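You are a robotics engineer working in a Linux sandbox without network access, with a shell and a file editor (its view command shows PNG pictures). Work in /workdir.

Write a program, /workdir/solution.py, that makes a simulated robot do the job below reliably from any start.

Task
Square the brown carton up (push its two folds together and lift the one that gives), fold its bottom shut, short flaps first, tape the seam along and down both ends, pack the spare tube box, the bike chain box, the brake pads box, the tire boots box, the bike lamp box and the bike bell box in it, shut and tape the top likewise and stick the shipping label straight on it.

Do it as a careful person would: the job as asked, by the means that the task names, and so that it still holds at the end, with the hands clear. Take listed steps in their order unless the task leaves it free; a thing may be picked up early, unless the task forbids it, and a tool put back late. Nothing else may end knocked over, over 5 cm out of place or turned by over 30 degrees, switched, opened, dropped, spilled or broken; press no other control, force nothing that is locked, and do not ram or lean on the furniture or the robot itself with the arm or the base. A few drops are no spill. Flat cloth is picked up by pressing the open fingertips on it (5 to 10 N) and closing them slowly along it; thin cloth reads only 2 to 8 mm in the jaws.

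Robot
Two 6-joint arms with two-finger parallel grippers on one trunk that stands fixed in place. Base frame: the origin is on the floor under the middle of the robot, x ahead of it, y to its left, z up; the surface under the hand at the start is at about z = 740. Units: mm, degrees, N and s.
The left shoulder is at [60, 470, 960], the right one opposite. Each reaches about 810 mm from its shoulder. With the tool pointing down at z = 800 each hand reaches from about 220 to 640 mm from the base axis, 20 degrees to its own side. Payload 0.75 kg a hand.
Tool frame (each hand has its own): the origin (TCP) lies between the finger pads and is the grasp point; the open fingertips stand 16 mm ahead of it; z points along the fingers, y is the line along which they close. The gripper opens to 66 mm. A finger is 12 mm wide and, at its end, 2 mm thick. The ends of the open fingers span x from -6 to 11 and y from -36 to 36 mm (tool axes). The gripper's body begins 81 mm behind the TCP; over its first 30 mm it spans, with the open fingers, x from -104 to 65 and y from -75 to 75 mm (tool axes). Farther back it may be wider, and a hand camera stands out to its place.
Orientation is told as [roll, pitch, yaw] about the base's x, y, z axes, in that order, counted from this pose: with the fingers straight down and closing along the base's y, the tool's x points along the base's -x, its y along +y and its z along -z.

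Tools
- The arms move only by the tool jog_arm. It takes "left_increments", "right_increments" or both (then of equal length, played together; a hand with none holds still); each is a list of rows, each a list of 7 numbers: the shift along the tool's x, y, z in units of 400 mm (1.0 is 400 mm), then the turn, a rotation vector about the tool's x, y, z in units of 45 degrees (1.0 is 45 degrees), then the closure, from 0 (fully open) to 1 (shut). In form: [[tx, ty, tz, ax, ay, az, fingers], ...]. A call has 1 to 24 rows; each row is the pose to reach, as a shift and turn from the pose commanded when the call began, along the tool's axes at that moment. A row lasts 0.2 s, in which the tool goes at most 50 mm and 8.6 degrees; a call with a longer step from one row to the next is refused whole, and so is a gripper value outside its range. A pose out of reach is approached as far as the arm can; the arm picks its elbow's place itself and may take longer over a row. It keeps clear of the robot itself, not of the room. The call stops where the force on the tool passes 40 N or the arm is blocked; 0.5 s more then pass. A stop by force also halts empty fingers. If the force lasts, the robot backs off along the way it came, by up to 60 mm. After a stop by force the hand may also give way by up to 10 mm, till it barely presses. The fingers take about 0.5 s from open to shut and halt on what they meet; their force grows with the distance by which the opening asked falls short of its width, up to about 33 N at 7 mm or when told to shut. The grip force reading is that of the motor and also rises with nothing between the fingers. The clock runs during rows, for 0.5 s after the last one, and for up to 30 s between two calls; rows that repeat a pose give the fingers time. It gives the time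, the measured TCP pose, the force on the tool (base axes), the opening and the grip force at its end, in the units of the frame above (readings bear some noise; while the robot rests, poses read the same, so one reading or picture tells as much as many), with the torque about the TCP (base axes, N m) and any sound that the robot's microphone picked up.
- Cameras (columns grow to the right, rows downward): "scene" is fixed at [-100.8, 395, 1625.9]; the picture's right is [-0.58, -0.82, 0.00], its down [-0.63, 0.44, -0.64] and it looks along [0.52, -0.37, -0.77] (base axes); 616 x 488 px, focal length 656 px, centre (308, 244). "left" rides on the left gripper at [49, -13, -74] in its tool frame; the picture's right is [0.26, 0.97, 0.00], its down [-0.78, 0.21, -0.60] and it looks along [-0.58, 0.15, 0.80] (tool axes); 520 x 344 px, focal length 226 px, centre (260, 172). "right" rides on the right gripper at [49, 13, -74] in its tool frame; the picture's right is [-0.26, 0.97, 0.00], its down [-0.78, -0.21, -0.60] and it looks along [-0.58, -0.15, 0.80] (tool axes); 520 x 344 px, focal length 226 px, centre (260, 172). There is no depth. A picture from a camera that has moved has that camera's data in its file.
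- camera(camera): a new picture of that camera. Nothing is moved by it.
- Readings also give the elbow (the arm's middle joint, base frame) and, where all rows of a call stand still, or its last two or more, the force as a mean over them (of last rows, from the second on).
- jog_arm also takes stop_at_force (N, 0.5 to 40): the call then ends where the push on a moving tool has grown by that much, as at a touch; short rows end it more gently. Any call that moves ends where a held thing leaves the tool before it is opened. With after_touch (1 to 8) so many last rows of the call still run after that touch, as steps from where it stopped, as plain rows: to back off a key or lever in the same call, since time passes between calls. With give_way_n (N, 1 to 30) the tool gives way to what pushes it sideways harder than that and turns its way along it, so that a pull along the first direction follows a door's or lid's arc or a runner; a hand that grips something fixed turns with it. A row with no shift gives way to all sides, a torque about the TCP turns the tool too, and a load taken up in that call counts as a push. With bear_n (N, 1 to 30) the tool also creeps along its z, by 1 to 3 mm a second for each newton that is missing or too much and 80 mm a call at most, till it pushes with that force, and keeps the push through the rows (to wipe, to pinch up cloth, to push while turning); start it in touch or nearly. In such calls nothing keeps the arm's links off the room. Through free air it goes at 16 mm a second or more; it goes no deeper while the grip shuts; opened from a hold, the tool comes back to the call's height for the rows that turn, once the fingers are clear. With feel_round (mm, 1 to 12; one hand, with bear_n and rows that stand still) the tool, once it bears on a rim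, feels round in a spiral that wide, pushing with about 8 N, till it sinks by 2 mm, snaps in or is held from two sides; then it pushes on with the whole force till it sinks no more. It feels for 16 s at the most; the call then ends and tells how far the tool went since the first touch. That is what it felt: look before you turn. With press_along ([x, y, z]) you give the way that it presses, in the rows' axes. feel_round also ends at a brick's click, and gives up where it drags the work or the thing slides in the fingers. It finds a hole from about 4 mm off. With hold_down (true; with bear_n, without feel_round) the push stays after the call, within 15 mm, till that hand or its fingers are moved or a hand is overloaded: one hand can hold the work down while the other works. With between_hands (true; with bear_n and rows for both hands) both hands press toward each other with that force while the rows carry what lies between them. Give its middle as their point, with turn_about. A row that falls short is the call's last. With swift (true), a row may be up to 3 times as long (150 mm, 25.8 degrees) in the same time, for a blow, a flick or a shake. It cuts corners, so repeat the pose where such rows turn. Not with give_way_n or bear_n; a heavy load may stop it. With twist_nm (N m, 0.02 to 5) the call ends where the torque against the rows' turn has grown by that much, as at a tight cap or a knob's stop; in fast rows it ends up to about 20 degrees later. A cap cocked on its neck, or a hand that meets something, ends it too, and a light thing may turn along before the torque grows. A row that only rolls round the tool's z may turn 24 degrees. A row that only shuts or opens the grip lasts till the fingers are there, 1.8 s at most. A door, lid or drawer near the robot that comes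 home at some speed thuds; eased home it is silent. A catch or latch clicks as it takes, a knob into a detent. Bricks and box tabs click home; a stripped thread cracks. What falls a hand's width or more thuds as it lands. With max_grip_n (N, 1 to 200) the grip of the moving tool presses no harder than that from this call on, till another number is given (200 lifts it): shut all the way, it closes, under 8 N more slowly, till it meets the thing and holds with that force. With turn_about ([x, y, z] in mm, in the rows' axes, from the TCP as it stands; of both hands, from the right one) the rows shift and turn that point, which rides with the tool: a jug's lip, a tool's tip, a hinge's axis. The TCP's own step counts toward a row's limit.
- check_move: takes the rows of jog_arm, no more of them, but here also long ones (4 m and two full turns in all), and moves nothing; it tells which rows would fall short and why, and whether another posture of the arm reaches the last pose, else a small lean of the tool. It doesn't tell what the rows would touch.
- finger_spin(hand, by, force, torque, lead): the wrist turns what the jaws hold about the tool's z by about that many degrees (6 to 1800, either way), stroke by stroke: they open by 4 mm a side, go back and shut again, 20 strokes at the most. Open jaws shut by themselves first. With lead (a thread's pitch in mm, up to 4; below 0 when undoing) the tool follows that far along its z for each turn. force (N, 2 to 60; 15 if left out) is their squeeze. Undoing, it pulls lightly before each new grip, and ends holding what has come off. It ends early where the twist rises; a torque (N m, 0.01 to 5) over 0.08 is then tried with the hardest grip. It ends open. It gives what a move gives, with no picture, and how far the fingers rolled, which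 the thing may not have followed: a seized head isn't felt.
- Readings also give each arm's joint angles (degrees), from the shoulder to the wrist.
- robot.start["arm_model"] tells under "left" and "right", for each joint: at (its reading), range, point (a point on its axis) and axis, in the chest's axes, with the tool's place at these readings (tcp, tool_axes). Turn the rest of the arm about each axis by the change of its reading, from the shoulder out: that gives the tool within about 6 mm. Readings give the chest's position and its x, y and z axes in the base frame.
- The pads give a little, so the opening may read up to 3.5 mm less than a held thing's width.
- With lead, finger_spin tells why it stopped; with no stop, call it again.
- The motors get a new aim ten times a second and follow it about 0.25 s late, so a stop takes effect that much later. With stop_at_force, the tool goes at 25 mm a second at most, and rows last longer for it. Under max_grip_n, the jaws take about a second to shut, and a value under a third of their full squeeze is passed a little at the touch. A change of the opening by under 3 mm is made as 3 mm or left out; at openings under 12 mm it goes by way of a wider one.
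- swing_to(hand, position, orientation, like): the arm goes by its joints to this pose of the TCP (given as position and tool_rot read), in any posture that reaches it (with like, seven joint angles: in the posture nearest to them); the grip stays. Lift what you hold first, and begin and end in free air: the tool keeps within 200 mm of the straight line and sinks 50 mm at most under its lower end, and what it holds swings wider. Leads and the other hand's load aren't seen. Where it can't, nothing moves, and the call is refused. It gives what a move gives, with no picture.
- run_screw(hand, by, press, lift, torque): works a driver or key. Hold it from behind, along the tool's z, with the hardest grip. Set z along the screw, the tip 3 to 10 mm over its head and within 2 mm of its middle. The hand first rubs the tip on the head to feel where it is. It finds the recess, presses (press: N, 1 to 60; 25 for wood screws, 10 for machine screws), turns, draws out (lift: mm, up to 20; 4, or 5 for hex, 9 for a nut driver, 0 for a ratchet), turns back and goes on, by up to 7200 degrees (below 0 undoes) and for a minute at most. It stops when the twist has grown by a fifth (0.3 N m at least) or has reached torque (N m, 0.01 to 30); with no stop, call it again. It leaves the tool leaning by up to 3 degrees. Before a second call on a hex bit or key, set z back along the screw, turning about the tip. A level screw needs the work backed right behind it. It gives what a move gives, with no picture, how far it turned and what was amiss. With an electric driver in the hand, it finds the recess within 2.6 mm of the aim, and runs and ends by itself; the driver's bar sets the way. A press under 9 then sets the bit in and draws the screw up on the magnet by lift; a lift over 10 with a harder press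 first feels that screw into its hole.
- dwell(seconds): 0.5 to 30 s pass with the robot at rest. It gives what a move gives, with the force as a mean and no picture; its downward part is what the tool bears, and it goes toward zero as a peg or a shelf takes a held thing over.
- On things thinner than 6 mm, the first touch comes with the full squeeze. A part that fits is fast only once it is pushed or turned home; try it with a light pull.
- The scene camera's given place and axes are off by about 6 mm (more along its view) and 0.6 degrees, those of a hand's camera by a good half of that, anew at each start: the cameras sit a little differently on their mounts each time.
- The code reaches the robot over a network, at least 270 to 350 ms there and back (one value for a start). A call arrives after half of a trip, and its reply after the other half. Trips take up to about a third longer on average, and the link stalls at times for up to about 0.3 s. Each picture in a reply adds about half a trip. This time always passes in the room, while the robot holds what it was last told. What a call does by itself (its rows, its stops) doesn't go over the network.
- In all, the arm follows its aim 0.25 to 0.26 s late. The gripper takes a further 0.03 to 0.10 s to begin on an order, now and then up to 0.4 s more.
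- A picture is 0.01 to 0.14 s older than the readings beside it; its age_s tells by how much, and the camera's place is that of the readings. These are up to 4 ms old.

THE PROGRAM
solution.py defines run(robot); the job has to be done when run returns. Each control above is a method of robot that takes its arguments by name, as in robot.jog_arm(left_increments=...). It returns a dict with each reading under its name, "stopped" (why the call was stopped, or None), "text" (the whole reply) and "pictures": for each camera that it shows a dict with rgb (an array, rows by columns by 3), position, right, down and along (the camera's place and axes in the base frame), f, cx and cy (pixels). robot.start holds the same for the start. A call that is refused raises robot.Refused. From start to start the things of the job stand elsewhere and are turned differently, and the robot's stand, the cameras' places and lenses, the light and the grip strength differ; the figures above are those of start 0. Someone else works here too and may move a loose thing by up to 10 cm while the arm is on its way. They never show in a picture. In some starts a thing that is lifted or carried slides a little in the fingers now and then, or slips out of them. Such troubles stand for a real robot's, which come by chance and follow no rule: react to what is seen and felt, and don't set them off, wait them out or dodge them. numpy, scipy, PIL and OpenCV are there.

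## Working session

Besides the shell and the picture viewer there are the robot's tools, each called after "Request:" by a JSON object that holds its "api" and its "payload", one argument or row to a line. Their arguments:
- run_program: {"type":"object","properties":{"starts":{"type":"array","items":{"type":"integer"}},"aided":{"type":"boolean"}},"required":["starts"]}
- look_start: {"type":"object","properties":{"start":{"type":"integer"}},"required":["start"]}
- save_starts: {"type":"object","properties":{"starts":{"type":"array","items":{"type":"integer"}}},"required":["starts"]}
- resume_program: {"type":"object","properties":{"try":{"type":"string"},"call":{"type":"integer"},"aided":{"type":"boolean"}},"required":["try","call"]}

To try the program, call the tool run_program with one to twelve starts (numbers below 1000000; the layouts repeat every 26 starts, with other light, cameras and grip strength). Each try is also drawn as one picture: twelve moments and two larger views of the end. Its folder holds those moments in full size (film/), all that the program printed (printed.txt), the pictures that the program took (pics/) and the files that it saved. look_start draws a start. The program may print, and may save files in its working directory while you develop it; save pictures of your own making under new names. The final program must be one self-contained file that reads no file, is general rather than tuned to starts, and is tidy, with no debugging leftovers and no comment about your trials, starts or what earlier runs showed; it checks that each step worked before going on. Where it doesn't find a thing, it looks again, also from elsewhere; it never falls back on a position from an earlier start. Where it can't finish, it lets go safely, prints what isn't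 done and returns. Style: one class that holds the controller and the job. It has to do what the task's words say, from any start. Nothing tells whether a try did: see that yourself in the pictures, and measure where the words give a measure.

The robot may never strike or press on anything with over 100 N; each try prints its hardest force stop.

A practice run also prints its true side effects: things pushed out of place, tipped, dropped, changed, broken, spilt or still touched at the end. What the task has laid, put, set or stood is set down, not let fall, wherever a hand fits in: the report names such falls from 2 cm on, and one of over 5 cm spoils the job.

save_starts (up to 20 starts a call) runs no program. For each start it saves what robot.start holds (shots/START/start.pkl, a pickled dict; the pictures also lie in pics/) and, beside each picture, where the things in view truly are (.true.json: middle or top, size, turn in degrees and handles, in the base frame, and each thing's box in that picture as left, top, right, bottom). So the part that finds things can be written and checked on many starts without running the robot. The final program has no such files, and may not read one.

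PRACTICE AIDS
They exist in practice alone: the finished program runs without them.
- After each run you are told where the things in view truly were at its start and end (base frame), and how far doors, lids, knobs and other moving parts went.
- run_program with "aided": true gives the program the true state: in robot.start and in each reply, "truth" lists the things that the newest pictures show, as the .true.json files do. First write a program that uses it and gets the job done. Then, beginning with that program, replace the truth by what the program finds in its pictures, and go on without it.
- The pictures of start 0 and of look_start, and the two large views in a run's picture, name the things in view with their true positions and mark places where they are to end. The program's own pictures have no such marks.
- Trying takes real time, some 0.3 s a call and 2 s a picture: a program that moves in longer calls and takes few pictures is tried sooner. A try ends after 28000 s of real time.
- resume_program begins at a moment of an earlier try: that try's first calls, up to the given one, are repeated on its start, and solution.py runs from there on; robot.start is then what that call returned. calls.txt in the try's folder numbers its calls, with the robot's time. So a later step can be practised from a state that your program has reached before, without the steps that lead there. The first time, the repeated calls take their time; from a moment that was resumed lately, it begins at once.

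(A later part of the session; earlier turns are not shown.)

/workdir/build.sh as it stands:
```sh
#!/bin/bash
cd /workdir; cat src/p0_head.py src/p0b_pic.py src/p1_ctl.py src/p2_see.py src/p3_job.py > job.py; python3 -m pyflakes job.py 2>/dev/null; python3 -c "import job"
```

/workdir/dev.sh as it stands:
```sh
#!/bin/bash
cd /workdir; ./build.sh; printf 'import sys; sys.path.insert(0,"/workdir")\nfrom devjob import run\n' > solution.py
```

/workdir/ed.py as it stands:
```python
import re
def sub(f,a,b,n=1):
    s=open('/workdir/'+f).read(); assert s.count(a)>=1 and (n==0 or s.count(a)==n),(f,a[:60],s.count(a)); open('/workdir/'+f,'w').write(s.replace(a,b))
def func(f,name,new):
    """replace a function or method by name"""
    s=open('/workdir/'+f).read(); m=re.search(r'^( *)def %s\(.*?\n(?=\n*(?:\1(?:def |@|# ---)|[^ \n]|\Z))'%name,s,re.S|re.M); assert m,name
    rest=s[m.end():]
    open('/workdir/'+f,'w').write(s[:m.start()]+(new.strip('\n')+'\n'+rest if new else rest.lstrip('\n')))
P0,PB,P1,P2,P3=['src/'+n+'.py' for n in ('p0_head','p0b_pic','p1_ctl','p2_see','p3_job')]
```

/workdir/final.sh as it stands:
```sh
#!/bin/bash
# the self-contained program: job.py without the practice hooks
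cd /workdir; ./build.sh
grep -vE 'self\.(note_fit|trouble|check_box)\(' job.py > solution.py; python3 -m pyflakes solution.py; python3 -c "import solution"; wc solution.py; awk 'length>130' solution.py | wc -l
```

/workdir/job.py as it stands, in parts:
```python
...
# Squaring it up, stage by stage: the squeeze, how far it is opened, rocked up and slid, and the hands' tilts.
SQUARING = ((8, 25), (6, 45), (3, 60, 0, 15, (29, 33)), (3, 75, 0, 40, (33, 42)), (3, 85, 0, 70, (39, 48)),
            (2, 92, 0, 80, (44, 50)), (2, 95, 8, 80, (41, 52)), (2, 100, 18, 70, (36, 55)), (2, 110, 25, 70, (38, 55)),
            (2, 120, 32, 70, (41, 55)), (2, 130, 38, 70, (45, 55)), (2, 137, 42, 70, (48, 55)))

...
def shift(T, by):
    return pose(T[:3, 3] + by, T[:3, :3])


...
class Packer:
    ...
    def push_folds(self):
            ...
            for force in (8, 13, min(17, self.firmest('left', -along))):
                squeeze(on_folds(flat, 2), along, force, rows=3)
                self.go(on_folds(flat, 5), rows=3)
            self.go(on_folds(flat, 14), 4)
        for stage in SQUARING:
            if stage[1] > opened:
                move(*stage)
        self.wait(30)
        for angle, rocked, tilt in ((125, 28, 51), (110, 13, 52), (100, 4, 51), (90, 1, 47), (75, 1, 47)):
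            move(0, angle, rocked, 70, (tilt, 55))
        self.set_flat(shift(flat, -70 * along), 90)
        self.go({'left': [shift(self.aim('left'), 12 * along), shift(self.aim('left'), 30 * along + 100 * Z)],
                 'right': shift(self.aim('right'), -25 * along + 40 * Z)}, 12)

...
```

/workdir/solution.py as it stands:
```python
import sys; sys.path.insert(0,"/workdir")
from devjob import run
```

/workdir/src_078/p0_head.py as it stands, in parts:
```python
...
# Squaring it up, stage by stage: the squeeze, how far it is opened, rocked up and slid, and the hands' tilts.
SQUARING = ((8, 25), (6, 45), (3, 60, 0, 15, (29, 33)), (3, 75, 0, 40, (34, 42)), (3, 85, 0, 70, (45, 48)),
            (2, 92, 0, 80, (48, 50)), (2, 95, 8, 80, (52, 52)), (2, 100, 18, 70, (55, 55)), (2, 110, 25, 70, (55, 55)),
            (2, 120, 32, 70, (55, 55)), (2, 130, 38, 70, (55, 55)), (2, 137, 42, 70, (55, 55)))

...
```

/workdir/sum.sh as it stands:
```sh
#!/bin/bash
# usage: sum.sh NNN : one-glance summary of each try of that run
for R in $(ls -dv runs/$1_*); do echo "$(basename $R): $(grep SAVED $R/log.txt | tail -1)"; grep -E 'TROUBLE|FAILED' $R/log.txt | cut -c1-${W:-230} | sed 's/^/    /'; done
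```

Request:
{"api": "run_program", "payload": {
  "starts": [10,15,17,0,1,13,33,16],
  "aided": true
}}

```text
start 10: the program ran to its end; ended at 516 s after 192 calls; force stops 0; side effects: none; picture: runs/079_start10/film.png
truly, at the start (base frame, mm): brown carton middle [363.0, 75.0, 742.0], turned -83.0 degrees; spare tube box middle [675.0, 351.0, 760.0], turned 12.0 degrees; brown carton inside top [319.0, 69.0, 823.0], turned -83.0 degrees; bike chain box middle [582.0, 258.0, 752.0], turned -8.0 degrees; brake pads box middle [448.0, 385.0, 751.0], turned 32.0 degrees; tire boots box middle [471.0, 273.0, 751.0], turned -11.0 degrees; bike lamp box middle [348.0, 388.0, 757.0], turned -105.0 degrees; bike bell box middle [363.0, 246.0, 759.0], turned -101.0 degrees; shipping label middle [549.0, -493.0, 815.0], turned -67.0 degrees; brown carton front bottom flap middle [272.0, 63.0, 742.0], turned to 0.0 degrees (shut 90.0, open 0.0); brown carton back bottom flap middle [292.0, -95.0, 751.0], turned to 0.0 degrees (shut 90.0, open 0.0); brown carton left bottom flap middle [272.0, 99.0, 748.0], turned to 0.0 degrees (shut 90.0, open 0.0); brown carton back wall middle [383.0, -84.0, 751.0], turned to 178.0 degrees (shut 90.0, open 0.0); brown carton left wall middle [359.0, 110.0, 748.0], turned to 2.0 degrees (shut 90.0, open 0.0); brown carton front top flap middle [454.0, 86.0, 742.0], turned to 0.0 degrees (shut 90.0, open 0.0); brown carton left top flap middle [446.0, 120.0, 748.0], turned to 0.0 degrees (shut 90.0, open 0.0)
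truly, at the end (base frame, mm): brown carton middle [315.0, -35.0, 871.0], turned -89.0 degrees; spare tube box middle [675.0, 351.0, 760.0], turned 12.0 degrees; bike chain box middle [582.0, 258.0, 752.0], turned -8.0 degrees; brake pads box middle [448.0, 385.0, 751.0], turned 32.0 degrees; tire boots box middle [471.0, 273.0, 751.0], turned -11.0 degrees; bike lamp box middle [348.0, 388.0, 757.0], turned -105.0 degrees; bike bell box middle [363.0, 246.0, 759.0], turned -101.0 degrees; brown carton right bottom flap middle [399.0, -153.0, 959.0], turned to 1.4 degrees (shut 90.0, open 0.0); brown carton right wall middle [399.0, -154.0, 871.0], turned to 87.0 degrees (shut 90.0, open 0.0); brown carton left bottom flap middle [395.0, 79.0, 959.0], turned to 0.0 degrees (shut 90.0, open 0.0); brown carton front bottom flap middle [315.0, -35.0, 963.0], turned to 0.1 degrees (shut 90.0, open 0.0); brown carton left wall middle [395.0, 79.0, 871.0], turned to 87.0 degrees (shut 90.0, open 0.0); brown carton right top flap middle [399.0, -154.0, 784.0], turned to 0.0 degrees (shut 90.0, open 0.0); brown carton back bottom flap middle [478.0, -40.0, 963.0], turned to 0.0 degrees (shut 90.0, open 0.0); red tape gun middle [515.0, -315.0, 769.0], turned -4.0 degrees
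truly, parts that move: brown carton front bottom flap turns from 90 (shut) to 0 (open) degrees: 0 at the start, 0 to 0.1 on the way, 0.1 at the end; brown carton back bottom flap turns from 90 (shut) to 0 (open) degrees: 0 at the start, 0 to 0 on the way, 0 at the end; brown carton left bottom flap turns from 90 (shut) to 0 (open) degrees: 0 at the start, 0 to 0 on the way, 0 at the end; brown carton back wall turns from 90 (shut) to 0 (open) degrees: 178 at the start, 45 to 178 on the way, 93 at the end; brown carton left wall turns from 90 (shut) to 0 (open) degrees: 2 at the start, 2 to 135 on the way, 87 at the end; brown carton front top flap turns from 90 (shut) to 0 (open) degrees: 0 at the start, 0 to 0 on the way, 0 at the end; brown carton left top flap turns from 90 (shut) to 0 (open) degrees: 0 at the start, 0 to 0 on the way, 0 at the end; brown carton back top flap turns from 90 (shut) to 0 (open) degrees: 0 at the start, 0 to 0.5 on the way, 0.5 at the end

start 15: the program ran to its end; ended at 535 s after 195 calls; force stops 0; side effects: none; picture: runs/079_start15/film.png
truly, at the start (base frame, mm): brown carton middle [371.0, 68.0, 742.0], turned -76.0 degrees; spare tube box middle [549.0, 388.0, 760.0], turned -27.0 degrees; brown carton inside top [328.0, 57.0, 823.0], turned -76.0 degrees; bike chain box middle [563.0, 269.0, 752.0], turned -4.0 degrees; brake pads box middle [399.0, 332.0, 751.0], turned 28.0 degrees; tire boots box middle [424.0, 248.0, 751.0], turned -8.0 degrees; bike lamp box middle [307.0, 321.0, 757.0], turned -94.0 degrees; bike bell box middle [310.0, 237.0, 759.0], turned -97.0 degrees; shipping label middle [388.0, -531.0, 815.0], turned -103.0 degrees; brown carton front bottom flap middle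 [282.0, 45.0, 742.0], turned to 0.0 degrees (shut 90.0, open 0.0); brown carton left bottom flap middle [277.0, 80.0, 748.0], turned to 0.0 degrees (shut 90.0, open 0.0); brown carton back bottom flap middle [322.0, -110.0, 751.0], turned to 0.0 degrees (shut 90.0, open 0.0); brown carton left wall middle [362.0, 102.0, 748.0], turned to 2.0 degrees (shut 90.0, open 0.0); brown carton back wall middle [410.0, -87.0, 751.0], turned to 178.0 degrees (shut 90.0, open 0.0); brown carton left top flap middle [447.0, 124.0, 748.0], turned to 0.0 degrees (shut 90.0, open 0.0); brown carton front top flap middle [459.0, 90.0, 742.0], turned to 0.0 degrees (shut 90.0, open 0.0)
truly, at the end (base frame, mm): brown carton middle [321.0, -37.0, 871.0], turned -88.0 degrees; spare tube box middle [549.0, 388.0, 760.0], turned -27.0 degrees; brown carton inside top [402.0, -34.0, 916.0], turned -88.0 degrees; bike chain box middle [563.0, 269.0, 752.0], turned -4.0 degrees; brake pads box middle [399.0, 332.0, 751.0], turned 28.0 degrees; tire boots box middle [424.0, 248.0, 751.0], turned -8.0 degrees; bike lamp box middle [307.0, 321.0, 757.0], turned -94.0 degrees; bike bell box middle [310.0, 237.0, 759.0], turned -97.0 degrees; shipping label middle [388.0, -531.0, 815.0], turned -103.0 degrees; brown carton right bottom flap middle [406.0, -153.0, 959.0], turned to 0.9 degrees (shut 90.0, open 0.0); brown carton right wall middle [406.0, -154.0, 871.0], turned to 88.2 degrees (shut 90.0, open 0.0); brown carton left bottom flap middle [399.0, 80.0, 959.0], turned to 0.0 degrees (shut 90.0, open 0.0); brown carton front bottom flap middle [321.0, -37.0, 963.0], turned to 0.1 degrees (shut 90.0, open 0.0); label feeder middle [413.0, -536.0, 777.0], turned -103.0 degrees; brown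 carton left wall middle [399.0, 80.0, 871.0], turned to 88.2 degrees (shut 90.0, open 0.0); red tape gun middle [480.0, -349.0, 769.0], turned 2.0 degrees
truly, parts that move: brown carton front bottom flap turns from 90 (shut) to 0 (open) degrees: 0 at the start, 0 to 0.1 on the way, 0.1 at the end; brown carton left bottom flap turns from 90 (shut) to 0 (open) degrees: 0 at the start, 0 to 0 on the way, 0 at the end; brown carton back bottom flap turns from 90 (shut) to 0 (open) degrees: 0 at the start, 0 to 0.1 on the way, 0.1 at the end; brown carton left wall turns from 90 (shut) to 0 (open) degrees: 2 at the start, 2 to 135 on the way, 88.2 at the end; brown carton back wall turns from 90 (shut) to 0 (open) degrees: 178 at the start, 45 to 178 on the way, 91.8 at the end; brown carton left top flap turns from 90 (shut) to 0 (open) degrees: 0 at the start, 0 to 0 on the way, -0 at the end; brown carton front top flap turns from 90 (shut) to 0 (open) degrees: 0 at the start, 0 to 0.4 on the way, 0.4 at the end; brown carton back top flap turns from 90 (shut) to 0 (open) degrees: 0 at the start, 0 to 0.5 on the way, 0.5 at the end

start 17: the program ran to its end; ended at 535 s after 201 calls; force stops 0; side effects: none; picture: runs/079_start17/film.png
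truly, at the start (base frame, mm): brown carton middle [485.0, 26.0, 742.0], turned -87.0 degrees; spare tube box middle [695.0, 350.0, 760.0], turned -32.0 degrees; brown carton inside top [440.0, 24.0, 823.0], turned -87.0 degrees; bike chain box middle [614.0, 211.0, 752.0], turned -20.0 degrees; brake pads box middle [510.0, 363.0, 751.0], turned -2.0 degrees; tire boots box middle [505.0, 245.0, 751.0], turned -6.0 degrees; bike lamp box middle [417.0, 353.0, 757.0], turned -118.0 degrees; bike bell box middle [417.0, 229.0, 759.0], turned -98.0 degrees; shipping label middle [653.0, -534.0, 815.0], turned -81.0 degrees; brown carton back bottom flap middle [403.0, -139.0, 751.0], turned to 0.0 degrees (shut 90.0, open 0.0); brown carton front bottom flap middle [394.0, 21.0, 742.0], turned to 0.0 degrees (shut 90.0, open 0.0); brown carton left bottom flap middle [395.0, 56.0, 748.0], turned to 0.0 degrees (shut 90.0, open 0.0); brown carton back wall middle [494.0, -133.0, 751.0], turned to 178.0 degrees (shut 90.0, open 0.0); brown carton left wall middle [483.0, 61.0, 748.0], turned to 2.0 degrees (shut 90.0, open 0.0); brown carton back top flap middle [586.0, -128.0, 751.0], turned to 0.0 degrees (shut 90.0, open 0.0); brown carton front top flap middle [576.0, 32.0, 742.0], turned to 0.0 degrees (shut 90.0, open 0.0)
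truly, at the end (base frame, mm): brown carton middle [331.0, -35.0, 871.0], turned -92.0 degrees; spare tube box middle [695.0, 350.0, 760.0], turned -32.0 degrees; brown carton inside top [412.0, -38.0, 916.0], turned -92.0 degrees; bike chain box middle [614.0, 211.0, 752.0], turned -20.0 degrees; brake pads box middle [510.0, 363.0, 751.0], turned -2.0 degrees; tire boots box middle [505.0, 245.0, 751.0], turned -6.0 degrees; bike lamp box middle [417.0, 353.0, 757.0], turned -118.0 degrees; bike bell box middle [417.0, 229.0, 759.0], turned -98.0 degrees; shipping label middle [653.0, -534.0, 815.0], turned -81.0 degrees; brown carton right bottom flap middle [408.0, -158.0, 959.0], turned to 0.0 degrees (shut 90.0, open 0.0); brown carton right wall middle [408.0, -158.0, 871.0], turned to 88.1 degrees (shut 90.0, open 0.0); brown carton left bottom flap middle [416.0, 76.0, 959.0], turned to -0.0 degrees (shut 90.0, open 0.0); brown carton front bottom flap middle [331.0, -35.0, 963.0], turned to 0.0 degrees (shut 90.0, open 0.0); brown carton left wall middle [416.0, 76.0, 871.0], turned to 88.1 degrees (shut 90.0, open 0.0); brown carton right top flap middle [408.0, -158.0, 784.0], turned to 0.0 degrees (shut 90.0, open 0.0); brown carton back bottom flap middle [494.0, -46.0, 963.0], turned to 0.0 degrees (shut 90.0, open 0.0)
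truly, parts that move: brown carton back bottom flap turns from 90 (shut) to 0 (open) degrees: 0 at the start, 0 to 0 on the way, 0 at the end; brown carton front bottom flap turns from 90 (shut) to 0 (open) degrees: 0 at the start, 0 to 0 on the way, 0 at the end; brown carton left bottom flap turns from 90 (shut) to 0 (open) degrees: 0 at the start, 0 to 0 on the way, -0 at the end; brown carton back wall turns from 90 (shut) to 0 (open) degrees: 178 at the start, 45 to 178 on the way, 91.9 at the end; brown carton left wall turns from 90 (shut) to 0 (open) degrees: 2 at the start, 2 to 135 on the way, 88.1 at the end; brown carton back top flap turns from 90 (shut) to 0 (open) degrees: 0 at the start, 0 to 0.1 on the way, 0.1 at the end; brown carton front top flap turns from 90 (shut) to 0 (open) degrees: 0 at the start, 0 to 0 on the way, 0 at the end; brown carton left top flap turns from 90 (shut) to 0 (open) degrees: 0 at the start, 0 to 0 on the way, -0 at the end

start 0: the program ran to its end; ended at 449 s after 172 calls; force stops 0; side effects: none; picture: runs/079_start0/film.png
truly, at the start (base frame, mm): brown carton middle [420.0, -2.0, 742.0], turned -95.0 degrees; spare tube box middle [580.0, 362.0, 760.0], turned 8.0 degrees; brown carton inside top [375.0, 2.0, 823.0], turned -95.0 degrees; bike chain box middle [567.0, 252.0, 752.0], turned 6.0 degrees; brake pads box middle [394.0, 343.0, 751.0], turned -19.0 degrees; tire boots box middle [421.0, 217.0, 751.0], turned -2.0 degrees; bike lamp box middle [387.0, 424.0, 757.0], turned -95.0 degrees; bike bell box middle [303.0, 253.0, 759.0], turned -113.0 degrees; shipping label middle [506.0, -535.0, 815.0], turned -88.0 degrees; brown carton back bottom flap middle [314.0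, -152.0, 751.0], turned to 0.0 degrees (shut 90.0, open 0.0); brown carton front bottom flap middle [329.0, 7.0, 742.0], turned to 0.0 degrees (shut 90.0, open 0.0); brown carton left bottom flap middle [336.0, 41.0, 748.0], turned to 0.0 degrees (shut 90.0, open 0.0); brown carton back wall middle [405.0, -161.0, 751.0], turned to 178.0 degrees (shut 90.0, open 0.0); brown carton left wall middle [423.0, 33.0, 748.0], turned to 2.0 degrees (shut 90.0, open 0.0); brown carton back top flap middle [496.0, -169.0, 751.0], turned to 0.0 degrees (shut 90.0, open 0.0); brown carton front top flap middle [511.0, -10.0, 742.0], turned to 0.0 degrees (shut 90.0, open 0.0)
truly, at the end (base frame, mm): brown carton middle [324.0, -21.0, 871.0], turned -94.0 degrees; spare tube box middle [580.0, 362.0, 760.0], turned 8.0 degrees; brown carton inside top [406.0, -26.0, 916.0], turned -94.0 degrees; bike chain box middle [567.0, 252.0, 752.0], turned 6.0 degrees; brake pads box middle [394.0, 343.0, 751.0], turned -19.0 degrees; tire boots box middle [421.0, 217.0, 751.0], turned -2.0 degrees; bike lamp box middle [387.0, 424.0, 757.0], turned -95.0 degrees; bike bell box middle [303.0, 253.0, 759.0], turned -113.0 degrees; shipping label middle [506.0, -535.0, 815.0], turned -88.0 degrees; brown carton right bottom flap middle [397.0, -150.0, 959.0], turned to 0.0 degrees (shut 90.0, open 0.0); brown carton right wall middle [397.0, -150.0, 871.0], turned to 84.9 degrees (shut 90.0, open 0.0); brown carton left bottom flap middle [413.0, 83.0, 959.0], turned to 0.0 degrees (shut 90.0, open 0.0); red tape gun middle [457.0, -381.0, 769.0], turned -1.0 degrees; brown carton front bottom flap middle [324.0, -21.0, 963.0], turned to 0.0 degrees (shut 90.0, open 0.0); brown carton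 left wall middle [413.0, 83.0, 871.0], turned to 84.9 degrees (shut 90.0, open 0.0); brown carton right top flap middle [397.0, -150.0, 784.0], turned to 0.0 degrees (shut 90.0, open 0.0)
truly, parts that move: brown carton back bottom flap turns from 90 (shut) to 0 (open) degrees: 0 at the start, 0 to 0.1 on the way, 0.1 at the end; brown carton front bottom flap turns from 90 (shut) to 0 (open) degrees: 0 at the start, 0 to 0 on the way, 0 at the end; brown carton left bottom flap turns from 90 (shut) to 0 (open) degrees: 0 at the start, 0 to 0 on the way, 0 at the end; brown carton back wall turns from 90 (shut) to 0 (open) degrees: 178 at the start, 45 to 178 on the way, 95.1 at the end; brown carton left wall turns from 90 (shut) to 0 (open) degrees: 2 at the start, 2 to 135 on the way, 84.9 at the end; brown carton back top flap turns from 90 (shut) to 0 (open) degrees: 0 at the start, 0 to 0.6 on the way, 0.6 at the end; brown carton front top flap turns from 90 (shut) to 0 (open) degrees: 0 at the start, 0 to 0 on the way, 0 at the end; brown carton right bottom flap turns from 90 (shut) to 0 (open) degrees: -0 at the start, -0 to -0 on the way, 0 at the end

start 1: the program ran to its end; ended at 481 s after 188 calls; force stops 0; side effects: none; picture: runs/079_start1/film.png
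truly, at the start (base frame, mm): brown carton middle [387.0, 29.0, 742.0], turned -106.0 degrees; spare tube box middle [579.0, 356.0, 760.0], turned -11.0 degrees; brown carton inside top [344.0, 41.0, 823.0], turned -106.0 degrees; bike chain box middle [540.0, 231.0, 752.0], turned 12.0 degrees; brake pads box middle [439.0, 336.0, 751.0], turned 14.0 degrees; tire boots box middle [422.0, 253.0, 751.0], turned -18.0 degrees; bike lamp box middle [343.0, 391.0, 757.0], turned -71.0 degrees; shipping label middle [459.0, -549.0, 815.0], turned -89.0 degrees; brown carton back wall middle [344.0, -125.0, 751.0], turned to 178.0 degrees (shut 90.0, open 0.0); brown carton left wall middle [396.0, 63.0, 748.0], turned to 2.0 degrees (shut 90.0, open 0.0); brown carton back bottom flap middle [256.0, -100.0, 751.0], turned to 0.0 degrees (shut 90.0, open 0.0); brown carton front bottom flap middle [299.0, 54.0, 742.0], turned to 0.0 degrees (shut 90.0, open 0.0); brown carton left bottom flap middle [312.0, 87.0, 748.0], turned to 0.0 degrees (shut 90.0, open 0.0); brown carton back top flap middle [432.0, -149.0, 751.0], turned to 0.0 degrees (shut 90.0, open 0.0); brown carton front top flap middle [475.0, 4.0, 742.0], turned to 0.0 degrees (shut 90.0, open 0.0); brown carton left top flap middle [481.0, 39.0, 748.0], turned to 0.0 degrees (shut 90.0, open 0.0)
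truly, at the end (base frame, mm): brown carton middle [320.0, 12.0, 871.0], turned -104.0 degrees; spare tube box middle [579.0, 356.0, 760.0], turned -11.0 degrees; brown carton inside top [399.0, -8.0, 916.0], turned -104.0 degrees; bike chain box middle [540.0, 231.0, 752.0], turned 12.0 degrees; brake pads box middle [439.0, 336.0, 751.0], turned 14.0 degrees; tire boots box middle [422.0, 253.0, 751.0], turned -18.0 degrees; bike lamp box middle [343.0, 391.0, 757.0], turned -71.0 degrees; bike bell box middle [278.0, 233.0, 759.0], turned -109.0 degrees; shipping label middle [459.0, -549.0, 815.0], turned -89.0 degrees; brown carton right bottom flap middle [370.0, -122.0, 959.0], turned to 0.0 degrees (shut 90.0, open 0.0); brown carton left bottom flap middle [428.0, 105.0, 959.0], turned to 0.0 degrees (shut 90.0, open 0.0); brown carton right wall middle [370.0, -122.0, 871.0], turned to 89.7 degrees (shut 90.0, open 0.0); red tape gun middle [410.0, -372.0, 769.0], turned 7.0 degrees; brown carton left wall middle [428.0, 105.0, 871.0], turned to 89.7 degrees (shut 90.0, open 0.0); brown carton front bottom flap middle [320.0, 12.0, 963.0], turned to 0.1 degrees (shut 90.0, open 0.0); brown carton right top flap middle [370.0, -122.0, 784.0], turned to 0.0 degrees (shut 90.0, open 0.0)
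truly, parts that move: brown carton back wall turns from 90 (shut) to 0 (open) degrees: 178 at the start, 45 to 178 on the way, 90.3 at the end; brown carton left wall turns from 90 (shut) to 0 (open) degrees: 2 at the start, 2 to 135 on the way, 89.7 at the end; brown carton back bottom flap turns from 90 (shut) to 0 (open) degrees: 0 at the start, 0 to 0 on the way, 0 at the end; brown carton front bottom flap turns from 90 (shut) to 0 (open) degrees: 0 at the start, 0 to 0.1 on the way, 0.1 at the end; brown carton left bottom flap turns from 90 (shut) to 0 (open) degrees: 0 at the start, 0 to 0 on the way, 0 at the end; brown carton back top flap turns from 90 (shut) to 0 (open) degrees: 0 at the start, 0 to 0.4 on the way, 0.4 at the end; brown carton front top flap turns from 90 (shut) to 0 (open) degrees: 0 at the start, 0 to 0 on the way, 0 at the end; brown carton left top flap turns from 90 (shut) to 0 (open) degrees: 0 at the start, 0 to 0 on the way, -0 at the end

start 13: the program ran to its end; ended at 510 s after 191 calls; force stops 0; side effects: none; picture: runs/079_start13/film.png
truly, at the start (base frame, mm): spare tube box middle [532.0, 344.0, 760.0], turned 10.0 degrees; brown carton inside top [437.0, 75.0, 823.0], turned -98.0 degrees; bike chain box middle [541.0, 245.0, 752.0], turned -6.0 degrees; brake pads box middle [416.0, 334.0, 751.0], turned 9.0 degrees; tire boots box middle [430.0, 253.0, 751.0], turned -6.0 degrees; bike lamp box middle [307.0, 333.0, 757.0], turned -85.0 degrees; bike bell box middle [318.0, 226.0, 759.0], turned -106.0 degrees; shipping label middle [428.0, -542.0, 815.0], turned -89.0 degrees; brown carton back bottom flap middle [369.0, -77.0, 751.0], turned to 0.0 degrees (shut 90.0, open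 0.0); brown carton left bottom flap middle [399.0, 115.0, 748.0], turned to 0.0 degrees (shut 90.0, open 0.0); brown carton back wall middle [460.0, -89.0, 751.0], turned to 178.0 degrees (shut 90.0, open 0.0); brown carton front bottom flap middle [391.0, 81.0, 742.0], turned to 0.0 degrees (shut 90.0, open 0.0); brown carton left wall middle [486.0, 104.0, 748.0], turned to 2.0 degrees (shut 90.0, open 0.0); brown carton back top flap middle [550.0, -101.0, 751.0], turned to 0.0 degrees (shut 90.0, open 0.0); brown carton left top flap middle [572.0, 92.0, 748.0], turned to 0.0 degrees (shut 90.0, open 0.0); brown carton front top flap middle [572.0, 57.0, 742.0], turned to 0.0 degrees (shut 90.0, open 0.0)
truly, at the end (base frame, mm): brown carton middle [316.0, -39.0, 871.0], turned -91.0 degrees; spare tube box middle [532.0, 344.0, 760.0], turned 10.0 degrees; brown carton inside top [398.0, -40.0, 916.0], turned -91.0 degrees; bike chain box middle [541.0, 245.0, 752.0], turned -6.0 degrees; brake pads box middle [416.0, 334.0, 751.0], turned 9.0 degrees; tire boots box middle [430.0, 253.0, 751.0], turned -6.0 degrees; bike lamp box middle [307.0, 333.0, 757.0], turned -85.0 degrees; bike bell box middle [318.0, 226.0, 759.0], turned -106.0 degrees; shipping label middle [428.0, -542.0, 815.0], turned -89.0 degrees; brown carton right bottom flap middle [397.0, -153.0, 959.0], turned to -0.0 degrees (shut 90.0, open 0.0); brown carton right wall middle [397.0, -153.0, 871.0], turned to 92.5 degrees (shut 90.0, open 0.0); brown carton left bottom flap middle [399.0, 81.0, 959.0], turned to 0.0 degrees (shut 90.0, open 0.0); brown carton front bottom flap middle [316.0, -39.0, 963.0], turned to 0.1 degrees (shut 90.0, open 0.0); brown carton left wall middle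 [399.0, 81.0, 871.0], turned to 92.5 degrees (shut 90.0, open 0.0); red tape gun middle [479.0, -363.0, 769.0], turned -11.0 degrees; label feeder middle [454.0, -541.0, 777.0], turned -89.0 degrees
truly, parts that move: brown carton back bottom flap turns from 90 (shut) to 0 (open) degrees: 0 at the start, 0 to 0 on the way, 0 at the end; brown carton left bottom flap turns from 90 (shut) to 0 (open) degrees: 0 at the start, 0 to 0 on the way, 0 at the end; brown carton back wall turns from 90 (shut) to 0 (open) degrees: 178 at the start, 45 to 178 on the way, 87.5 at the end; brown carton front bottom flap turns from 90 (shut) to 0 (open) degrees: 0 at the start, 0 to 0.1 on the way, 0.1 at the end; brown carton left wall turns from 90 (shut) to 0 (open) degrees: 2 at the start, 2 to 135 on the way, 92.5 at the end; brown carton back top flap turns from 90 (shut) to 0 (open) degrees: 0 at the start, 0 to 0.4 on the way, 0.4 at the end; brown carton left top flap turns from 90 (shut) to 0 (open) degrees: 0 at the start, 0 to 0 on the way, 0 at the end; brown carton front top flap turns from 90 (shut) to 0 (open) degrees: 0 at the start, 0 to 0 on the way, 0 at the end

start 33: the program ran to its end; ended at 556 s after 209 calls; force stops 0; side effects: none; picture: runs/079_start33/film.png
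truly, at the start (base frame, mm): brown carton middle [476.0, 81.0, 742.0], turned -81.0 degrees; spare tube box middle [702.0, 389.0, 760.0], turned 3.0 degrees; brown carton inside top [432.0, 74.0, 823.0], turned -81.0 degrees; bike chain box middle [704.0, 274.0, 752.0], turned 30.0 degrees; brake pads box middle [566.0, 392.0, 751.0], turned 22.0 degrees; tire boots box middle [584.0, 293.0, 751.0], turned -14.0 degrees; bike lamp box middle [430.0, 423.0, 757.0], turned -66.0 degrees; bike bell box middle [446.0, 257.0, 759.0], turned -80.0 degrees; shipping label middle [732.0, -473.0, 815.0], turned -87.0 degrees; brown carton left wall middle [471.0, 116.0, 748.0], turned to 2.0 degrees (shut 90.0, open 0.0); brown carton back bottom flap middle [410.0, -91.0, 751.0], turned to 0.0 degrees (shut 90.0, open 0.0); brown carton left bottom flap middle [384.0, 103.0, 748.0], turned to 0.0 degrees (shut 90.0, open 0.0); brown carton left top flap middle [557.0, 129.0, 748.0], turned to 0.0 degrees (shut 90.0, open 0.0); brown carton front bottom flap middle [386.0, 67.0, 742.0], turned to 0.0 degrees (shut 90.0, open 0.0); brown carton front top flap middle [566.0, 95.0, 742.0], turned to 0.0 degrees (shut 90.0, open 0.0); brown carton back wall middle [500.0, -77.0, 751.0], turned to 178.0 degrees (shut 90.0, open 0.0)
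truly, at the end (base frame, mm): brown carton middle [384.0, -25.0, 871.0], turned -98.0 degrees; spare tube box middle [702.0, 389.0, 760.0], turned 3.0 degrees; brown carton inside top [465.0, -36.0, 916.0], turned -98.0 degrees; bike chain box middle [704.0, 274.0, 752.0], turned 30.0 degrees; brake pads box middle [566.0, 392.0, 751.0], turned 22.0 degrees; tire boots box middle [584.0, 293.0, 751.0], turned -14.0 degrees; bike lamp box middle [430.0, 423.0, 757.0], turned -66.0 degrees; bike bell box middle [446.0, 257.0, 759.0], turned -80.0 degrees; shipping label middle [732.0, -473.0, 815.0], turned -87.0 degrees; brown carton right bottom flap middle [449.0, -151.0, 959.0], turned to -0.0 degrees (shut 90.0, open 0.0); brown carton right wall middle [449.0, -151.0, 871.0], turned to 90.1 degrees (shut 90.0, open 0.0); brown carton left bottom flap middle [481.0, 80.0, 959.0], turned to 0.0 degrees (shut 90.0, open 0.0); brown carton front bottom flap middle [384.0, -25.0, 963.0], turned to 0.1 degrees (shut 90.0, open 0.0); brown carton right top flap middle [449.0, -151.0, 784.0], turned to -0.0 degrees (shut 90.0, open 0.0); brown carton left wall middle [481.0, 80.0, 871.0], turned to 90.1 degrees (shut 90.0, open 0.0); brown carton back bottom flap middle [546.0, -47.0, 963.0], turned to 0.0 degrees (shut 90.0, open 0.0)
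truly, parts that move: brown carton left wall turns from 90 (shut) to 0 (open) degrees: 2 at the start, 2 to 135 on the way, 90.1 at the end; brown carton back bottom flap turns from 90 (shut) to 0 (open) degrees: 0 at the start, 0 to 0 on the way, 0 at the end; brown carton left bottom flap turns from 90 (shut) to 0 (open) degrees: 0 at the start, 0 to 0 on the way, 0 at the end; brown carton left top flap turns from 90 (shut) to 0 (open) degrees: 0 at the start, 0 to 0 on the way, 0 at the end; brown carton front bottom flap turns from 90 (shut) to 0 (open) degrees: 0 at the start, 0 to 0.1 on the way, 0.1 at the end; brown carton front top flap turns from 90 (shut) to 0 (open) degrees: 0 at the start, 0 to 0 on the way, 0 at the end; brown carton back wall turns from 90 (shut) to 0 (open) degrees: 178 at the start, 45 to 178 on the way, 89.9 at the end; brown carton back top flap turns from 90 (shut) to 0 (open) degrees: 0 at the start, 0 to 0.6 on the way, 0.6 at the end

start 16: the program ran to its end; ended at 532 s after 201 calls; force stops 0; side effects: none; picture: runs/079_start16/film.png
truly, at the start (base frame, mm): brown carton middle [357.0, 57.0, 742.0], turned -76.0 degrees; spare tube box middle [447.0, 435.0, 760.0], turned 13.0 degrees; brown carton inside top [314.0, 46.0, 823.0], turned -76.0 degrees; bike chain box middle [517.0, 240.0, 752.0], turned 18.0 degrees; brake pads box middle [432.0, 327.0, 751.0], turned -9.0 degrees; tire boots box middle [406.0, 254.0, 751.0], turned -13.0 degrees; bike lamp box middle [322.0, 363.0, 757.0], turned -119.0 degrees; bike bell box middle [300.0, 248.0, 759.0], turned -88.0 degrees; shipping label middle [404.0, -506.0, 815.0], turned -99.0 degrees; brown carton back wall middle [395.0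, -98.0, 751.0], turned to 178.0 degrees (shut 90.0, open 0.0); brown carton back bottom flap middle [306.0, -120.0, 751.0], turned to 0.0 degrees (shut 90.0, open 0.0); brown carton front bottom flap middle [268.0, 35.0, 742.0], turned to 0.0 degrees (shut 90.0, open 0.0); brown carton back top flap middle [484.0, -77.0, 751.0], turned to 0.0 degrees (shut 90.0, open 0.0); brown carton left wall middle [349.0, 91.0, 748.0], turned to 2.0 degrees (shut 90.0, open 0.0); brown carton left bottom flap middle [264.0, 70.0, 748.0], turned to 0.0 degrees (shut 90.0, open 0.0); brown carton front top flap middle [446.0, 79.0, 742.0], turned to 0.0 degrees (shut 90.0, open 0.0)
truly, at the end (base frame, mm): brown carton middle [309.0, -28.0, 871.0], turned -92.0 degrees; spare tube box middle [447.0, 435.0, 760.0], turned 13.0 degrees; brown carton inside top [390.0, -31.0, 916.0], turned -92.0 degrees; bike chain box middle [517.0, 240.0, 752.0], turned 18.0 degrees; brake pads box middle [432.0, 327.0, 751.0], turned -9.0 degrees; tire boots box middle [406.0, 254.0, 751.0], turned -13.0 degrees; bike lamp box middle [322.0, 363.0, 757.0], turned -119.0 degrees; bike bell box middle [300.0, 248.0, 759.0], turned -88.0 degrees; shipping label middle [404.0, -506.0, 815.0], turned -99.0 degrees; brown carton right bottom flap middle [385.0, -151.0, 959.0], turned to 0.0 degrees (shut 90.0, open 0.0); brown carton right wall middle [386.0, -151.0, 871.0], turned to 87.5 degrees (shut 90.0, open 0.0); brown carton left bottom flap middle [395.0, 82.0, 959.0], turned to -0.0 degrees (shut 90.0, open 0.0); brown carton front bottom flap middle [309.0, -28.0, 963.0], turned to 0.0 degrees (shut 90.0, open 0.0); label feeder middle [430.0, -510.0, 777.0], turned -99.0 degrees; red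 tape gun middle [452.0, -331.0, 769.0], turned 18.0 degrees; brown carton left wall middle [395.0, 82.0, 871.0], turned to 87.5 degrees (shut 90.0, open 0.0)
truly, parts that move: brown carton back wall turns from 90 (shut) to 0 (open) degrees: 178 at the start, 45 to 178 on the way, 92.5 at the end; brown carton back bottom flap turns from 90 (shut) to 0 (open) degrees: 0 at the start, 0 to 0.1 on the way, 0.1 at the end; brown carton front bottom flap turns from 90 (shut) to 0 (open) degrees: 0 at the start, 0 to 0 on the way, 0 at the end; brown carton back top flap turns from 90 (shut) to 0 (open) degrees: 0 at the start, 0 to 0.1 on the way, 0.1 at the end; brown carton left wall turns from 90 (shut) to 0 (open) degrees: 2 at the start, 2 to 135 on the way, 87.5 at the end; brown carton left bottom flap turns from 90 (shut) to 0 (open) degrees: 0 at the start, 0 to 0 on the way, -0 at the end; brown carton front top flap turns from 90 (shut) to 0 (open) degrees: 0 at the start, 0 to 0 on the way, 0 at the end; brown carton right bottom flap turns from 90 (shut) to 0 (open) degrees: -0 at the start, -0 to -0 on the way, 0 at the end
```

```bash
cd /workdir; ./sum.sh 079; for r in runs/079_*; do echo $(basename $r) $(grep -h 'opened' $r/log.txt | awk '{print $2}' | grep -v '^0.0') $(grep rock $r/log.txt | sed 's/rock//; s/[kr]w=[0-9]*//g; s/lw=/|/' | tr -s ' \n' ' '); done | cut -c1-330
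```

```text
079_start0: SAVED tip call 172 t 447 real 489
079_start1: SAVED tip call 188 t 478 real 499
079_start10: SAVED tip call 192 t 514 real 550
079_start13: SAVED tip call 191 t 508 real 544
079_start15: SAVED tip call 195 t 532 real 556
079_start16: SAVED tip call 201 t 529 real 567
079_start17: SAVED tip call 201 t 533 real 563
079_start33: SAVED tip call 209 t 554 real 578
079_start0 82.6 |75 l 22 -82 |85 l 7 -85 |91 l -1 -85 |94 l 4 -84 r -3 81 |85 l 3 -14 |88 l 2 9 |113 l 5 8 |125 l 6 6 |135 l -2 -14 |106 l 10 29 |106 l 28 -27 |106 l 33 -64 |98 l 45 -79 |84 l 64 -81
079_start1 82.3 |76 l 21 -83 r -19 78 |87 l 6 -86 r -4 81 |92 l -2 -87 r 3 81 |96 l 4 -86 r -3 81 |91 l 4 -36 r -6 81 |88 l 2 6 r -3 80 |114 l 6 6 r 23 78 |125 l 6 6 r 29 76 |135 l -1 -12 r 30 75 |116 l 6 8 r 46 81 |108 l 26 -27 r 49 80 |104 l 36 -65 r 53 82 |97 l 48 -78 r 44 84 |83 l 67 -79 r 25 85
079_start10 82.1 |76 l 22 -83 r -20 79 |87 l 6 -85 r -4 82 |92 l -3 -86 r 3 82 |97 l 3 -85 r -2 82 |91 l 5 -34 r -5 82 |90 l 3 10 r 1 82 |114 l 7 8 r 23 79 |123 l 8 9 r 28 77 |135 l 1 -9 r 26 75 |109 l 11 24 r 53 83 |107 l 31 -27 r 54 82 |107 l 35 -63 r 54 82 |99 l 45 -78 r 44 84 |85 l 64 -80 r 24 86
079_start13 81.7 |77 l 21 -83 r -17 78 |86 l 7 -85 r -3 80 |92 l -1 -85 r 4 79 |95 l 5 -85 r -1 79 |100 l 11 -82 r -7 79 |111 l 7 -82 r -4 80 |120 l 3 -82 r 1 80 |130 l -2 -83 r 5 80 |135 l -4 -82 r 7 79 |124 l -7 -80 r 11 79 |103 l -2 -29 r 22 81 |102 l 3 -65 r 20 78 |95 l 13 -80 r 10 79 |81 l 32 -80 r -10 79
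079_start15 81.2 |75 l 21 -82 r -20 77 |87 l 5 -85 r -4 81 |93 l -5 -85 r 5 80 |95 l 3 -84 r -3 80 |85 l 4 -14 r -4 81 |89 l 2 8 r 0 80 |115 l 5 6 r 24 77 |124 l 6 7 r 29 75 |135 l -1 -7 r 32 74 |105 l 11 29 r 56 82 |105 l 32 -28 r 55 82 |104 l 36 -64 r 55 81 |97 l 47 -80 r 44 84 |82 l 67 -80 r 25 84
079_start16 81.8 |75 l 22 -82 r -20 78 |87 l 5 -84 r -4 82 |92 l -3 -85 r 3 80 |95 l 4 -84 r -3 80 |85 l 4 -13 r -6 81 |88 l 2 10 r -2 80 |113 l 5 9 r 23 77 |124 l 6 8 r 29 75 |135 l -3 -16 r 26 75 |109 l 9 20 r 52 82 |106 l 29 -29 r 54 81 |105 l 35 -63 r 53 82 |97 l 46 -79 r 43 84 |84 l 65 -79 r 24 84
079_start17 80.5 |77 l 23 -85 r -15 78 |87 l 8 -86 r -0 80 |94 l -1 -87 r 8 80 |96 l 6 -85 r 2 80 |89 l 6 -26 r -1 81 |91 l 6 8 r 4 80 |113 l 8 5 r 26 77 |124 l 9 6 r 32 76 |135 l 2 -14 r 30 74 |104 l 14 28 r 56 82 |104 l 32 -28 r 57 81 |104 l 37 -65 r 57 81 |97 l 47 -79 r 46 84 |82 l 68 -79 r 25 84
079_start33 80.8 |75 l 21 -83 r -21 78 |88 l 5 -85 r -4 81 |93 l -4 -85 r 4 81 |96 l 3 -85 r -3 81 |101 l 8 -82 r -8 81 |111 l 5 -82 r -5 82 |121 l 1 -83 r -1 82 |132 l -5 -82 r 5 81 |135 l -6 -81 r 5 81 |123 l -8 -71 r 10 80 |103 l -4 -28 r 19 81 |103 l -1 -63 r 19 79 |95 l 10 -78 r 8 80 |80 l 31 -78 r -13 81
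```

```bash
cd /workdir && cat > /tmp/e1.py <<'E'
from ed import *
sub(P0,'''SQUARING = ((8, 25), (6, 45), (3, 60, 0, 15, (29, 33)), (3, 75, 0, 40, (33, 42)), (3, 85, 0, 70, (39, 48)),
            (2, 92, 0, 80, (44, 50)), (2, 95, 8, 80, (41, 52)), (2, 100, 18, 70, (36, 55)), (2, 110, 25, 70, (38, 55)),
            (2, 120, 32, 70, (41, 55)), (2, 130, 38, 70, (45, 55)), (2, 137, 42, 70, (48, 55)))''','''SQUARING = ((8, 25), (6, 45), (3, 60, 0, 15, (29, 33)), (3, 75, 0, 40, (34, 42)), (3, 85, 0, 70, (45, 48)),
            (2, 92, 0, 80, (48, 50)), (2, 95, 8, 80, (52, 52)), (2, 100, 18, 70, (55, 55)), (2, 110, 25, 70, (55, 55)),
            (2, 120, 32, 70, (55, 55)), (2, 130, 38, 70, (55, 55)), (2, 137, 42, 70, (55, 55)))''')
sub(P3,'''((125, 28, 51), (110, 13, 52), (100, 4, 51), (90, 1, 47), (75, 1, 47))''','''((125, 28, 55), (110, 13, 55), (100, 4, 51), (90, 1, 47), (84, 1, 47))''')
sub(P3,"""'right': shift(self.aim('right'), -25 * along + 40 * Z)}, 12)""","""'right': [shift(self.aim('right'), 15 * Z), shift(self.aim('right'), -40 * along + 40 * Z)]}, 12)""")
E
PYTHONPATH=. python3 /tmp/e1.py && ./dev.sh && echo '{"resume":"078_start6/boots","until":"shut2"}' > cfg.json
```

```text
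(no output)
```

Request:
{"api": "resume_program", "payload": {
  "try": "runs/078_start6",
  "call": 684,
  "aided": true
}}

```text
start 6: the program ran to its end; ended at 2361 s after 154 calls; force stops 0; side effects: none; picture: runs/080_start6/film.png
truly, at the start (base frame, mm): brown carton middle [372.0, 33.0, 742.0], turned -90.0 degrees; spare tube box middle [570.0, 347.0, 760.0], turned 0.0 degrees; brown carton inside top [327.0, 33.0, 823.0], turned -90.0 degrees; bike chain box middle [529.0, 238.0, 752.0], turned -19.0 degrees; brake pads box middle [403.0, 336.0, 751.0], turned -15.0 degrees; tire boots box middle [382.0, 225.0, 751.0], turned 2.0 degrees; bike lamp box middle [295.0, 374.0, 757.0], turned -87.0 degrees; bike bell box middle [281.0, 246.0, 759.0], turned -94.0 degrees; shipping label middle [447.0, -522.0, 815.0], turned -81.0 degrees; brown carton back wall middle [372.0, -127.0, 751.0], turned to 178.0 degrees (shut 90.0, open 0.0); brown carton back bottom flap middle [281.0, -127.0, 751.0], turned to 0.0 degrees (shut 90.0, open 0.0); brown carton front bottom flap middle [280.0, 33.0, 742.0], turned to 0.0 degrees (shut 90.0, open 0.0); brown carton left wall middle [372.0, 68.0, 748.0], turned to 2.0 degrees (shut 90.0, open 0.0); brown carton back top flap middle [463.0, -127.0, 751.0], turned to 0.0 degrees (shut 90.0, open 0.0); brown carton left bottom flap middle [284.0, 68.0, 748.0], turned to 0.0 degrees (shut 90.0, open 0.0); brown carton front top flap middle [463.0, 33.0, 742.0], turned to 0.0 degrees (shut 90.0, open 0.0)
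truly, at the end (base frame, mm): brown carton middle [438.0, -46.0, 792.0], turned -146.0 degrees; tire boots box middle [376.0, 40.0, 829.0], turned -55.0 degrees; bike bell box middle [411.0, -13.0, 802.0], turned 126.0 degrees; shipping label middle [447.0, -522.0, 815.0], turned -81.0 degrees; red tape gun middle [445.0, -333.0, 769.0], turned 10.0 degrees; label feeder middle [472.0, -518.0, 777.0], turned -81.0 degrees; brown carton back top flap middle [359.0, 60.0, 868.0], turned to 51.8 degrees (shut 90.0, open 0.0); brown carton back wall middle [341.0, 86.0, 792.0], turned to 91.9 degrees (shut 90.0, open 0.0); brown carton left top flap middle [453.0, 62.0, 840.0], turned to 88.9 degrees (shut 90.0, open 0.0); brown carton right top flap middle [326.0, -22.0, 840.0], turned to 88.9 degrees (shut 90.0, open 0.0)
truly, parts that move: brown carton back wall turns from 90 (shut) to 0 (open) degrees: 178 at the start, 45 to 178 on the way, 91.9 at the end; brown carton back bottom flap turns from 90 (shut) to 0 (open) degrees: 0 at the start, -2.8 to 90.6 on the way, 90.2 at the end; brown carton front bottom flap turns from 90 (shut) to 0 (open) degrees: 0 at the start, 0 to 90.6 on the way, 90 at the end; brown carton left wall turns from 90 (shut) to 0 (open) degrees: 2 at the start, 2 to 135 on the way, 88.1 at the end; brown carton back top flap turns from 90 (shut) to 0 (open) degrees: 0 at the start, -94.4 to 90.3 on the way, 51.8 at the end; brown carton left bottom flap turns from 90 (shut) to 0 (open) degrees: 0 at the start, 0 to 161.8 on the way, 89.7 at the end; brown carton front top flap turns from 90 (shut) to 0 (open) degrees: 0 at the start, -76.6 to 90.3 on the way, 53.3 at the end; brown carton left top flap turns from 90 (shut) to 0 (open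) degrees: 0 at the start, 0 to 146.1 on the way, 88.9 at the end
```

```bash
cd /workdir; cat cfg.json; ./sum.sh 080; grep -E 'plans|  at |carton \[' runs/080_start6/log.txt | cut -c1-160 | head -20; grep -n "84, 1, 47" src/p3_job.py | head -2; cat solution.py | head -3
```

```text
{"resume":"078_start6/boots","until":"shut2"}
080_start6: SAVED shut2 call 838 t 2359 real 515
  carton [390.8 -19.7 844. ] from expected [0.  0.2] -0.0
  plans carry<slide_for {'left': ((60, 1), 20), 'right': ((-15, -1), 7)}
  carton [399.9   1.2 844. ] from expected [-0.1  1.2] -1.6
  at 399,1,-26 = 19
  plans fold<shut {'left': ((-16, -1), 20), 'right': ((-16, -1), 19)}
  carton [400.3   2.4 844. ] from expected [0.5 1.2] -0.1
  plans carry<slide_for {'left': ((45, 1), 20), 'right': ((60, 1), 19)}
  carton [389.   19.7 844. ] from expected [-2.7  1.5] 0.2
  plans carry<slide_for {'left': ((60, 1), 11), 'right': ((75, 1), 19)}
  carton [388.7  23.2 844. ] from expected [ 0.4 -0.3] 1.7
  at 388,23,-53 = 6
  plans fold<shut {'left': ((16, -1), 8), 'right': ((16, -1), 6)}
  carton [388.7  24.5 844. ] from expected [0.  1.3] -1.2
272:        for angle, rocked, tilt in ((125, 28, 55), (110, 13, 55), (100, 4, 51), (90, 1, 47), (84, 1, 47)):
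import sys; sys.path.insert(0,"/workdir")
from devjob import run
```

```bash
cd /workdir && echo '{}' > cfg.json && ./final.sh && rm -rf src_081 && cp -r src src_081 && cp solution.py src_081/solution.py && grep -nE 'open\(|pickle|import |print\(' solution.py | head -20; ls runs | sed 's/.*start//' | sort -n | uniq | tr '\n' ' '
```

```text
  2084  13471 105992 solution.py
0
6:import contextlib
7:import functools
8:import itertools
9:import math
10:from types import SimpleNamespace
12:import cv2
13:import numpy as np
14:from numpy.linalg import inv, norm
15:from scipy.ndimage import binary_closing, binary_erosion, binary_opening, correlate1d
16:from scipy.optimize import least_squares
17:from scipy.spatial.transform import Rotation
2053:                print(f'Trouble in the step "{name}": {trouble}')
2076:            print('Not done: ' + ', '.join(name for name, _ in steps) + '.')
2080:            print('The carton is packed, taped and labelled.')
0 1 2 3 4 5 6 7 8 9 10 11 12 13 14 15 16 17 18 19 20 21 22 23 33 34 
python3.13: No module named pyflakes
```

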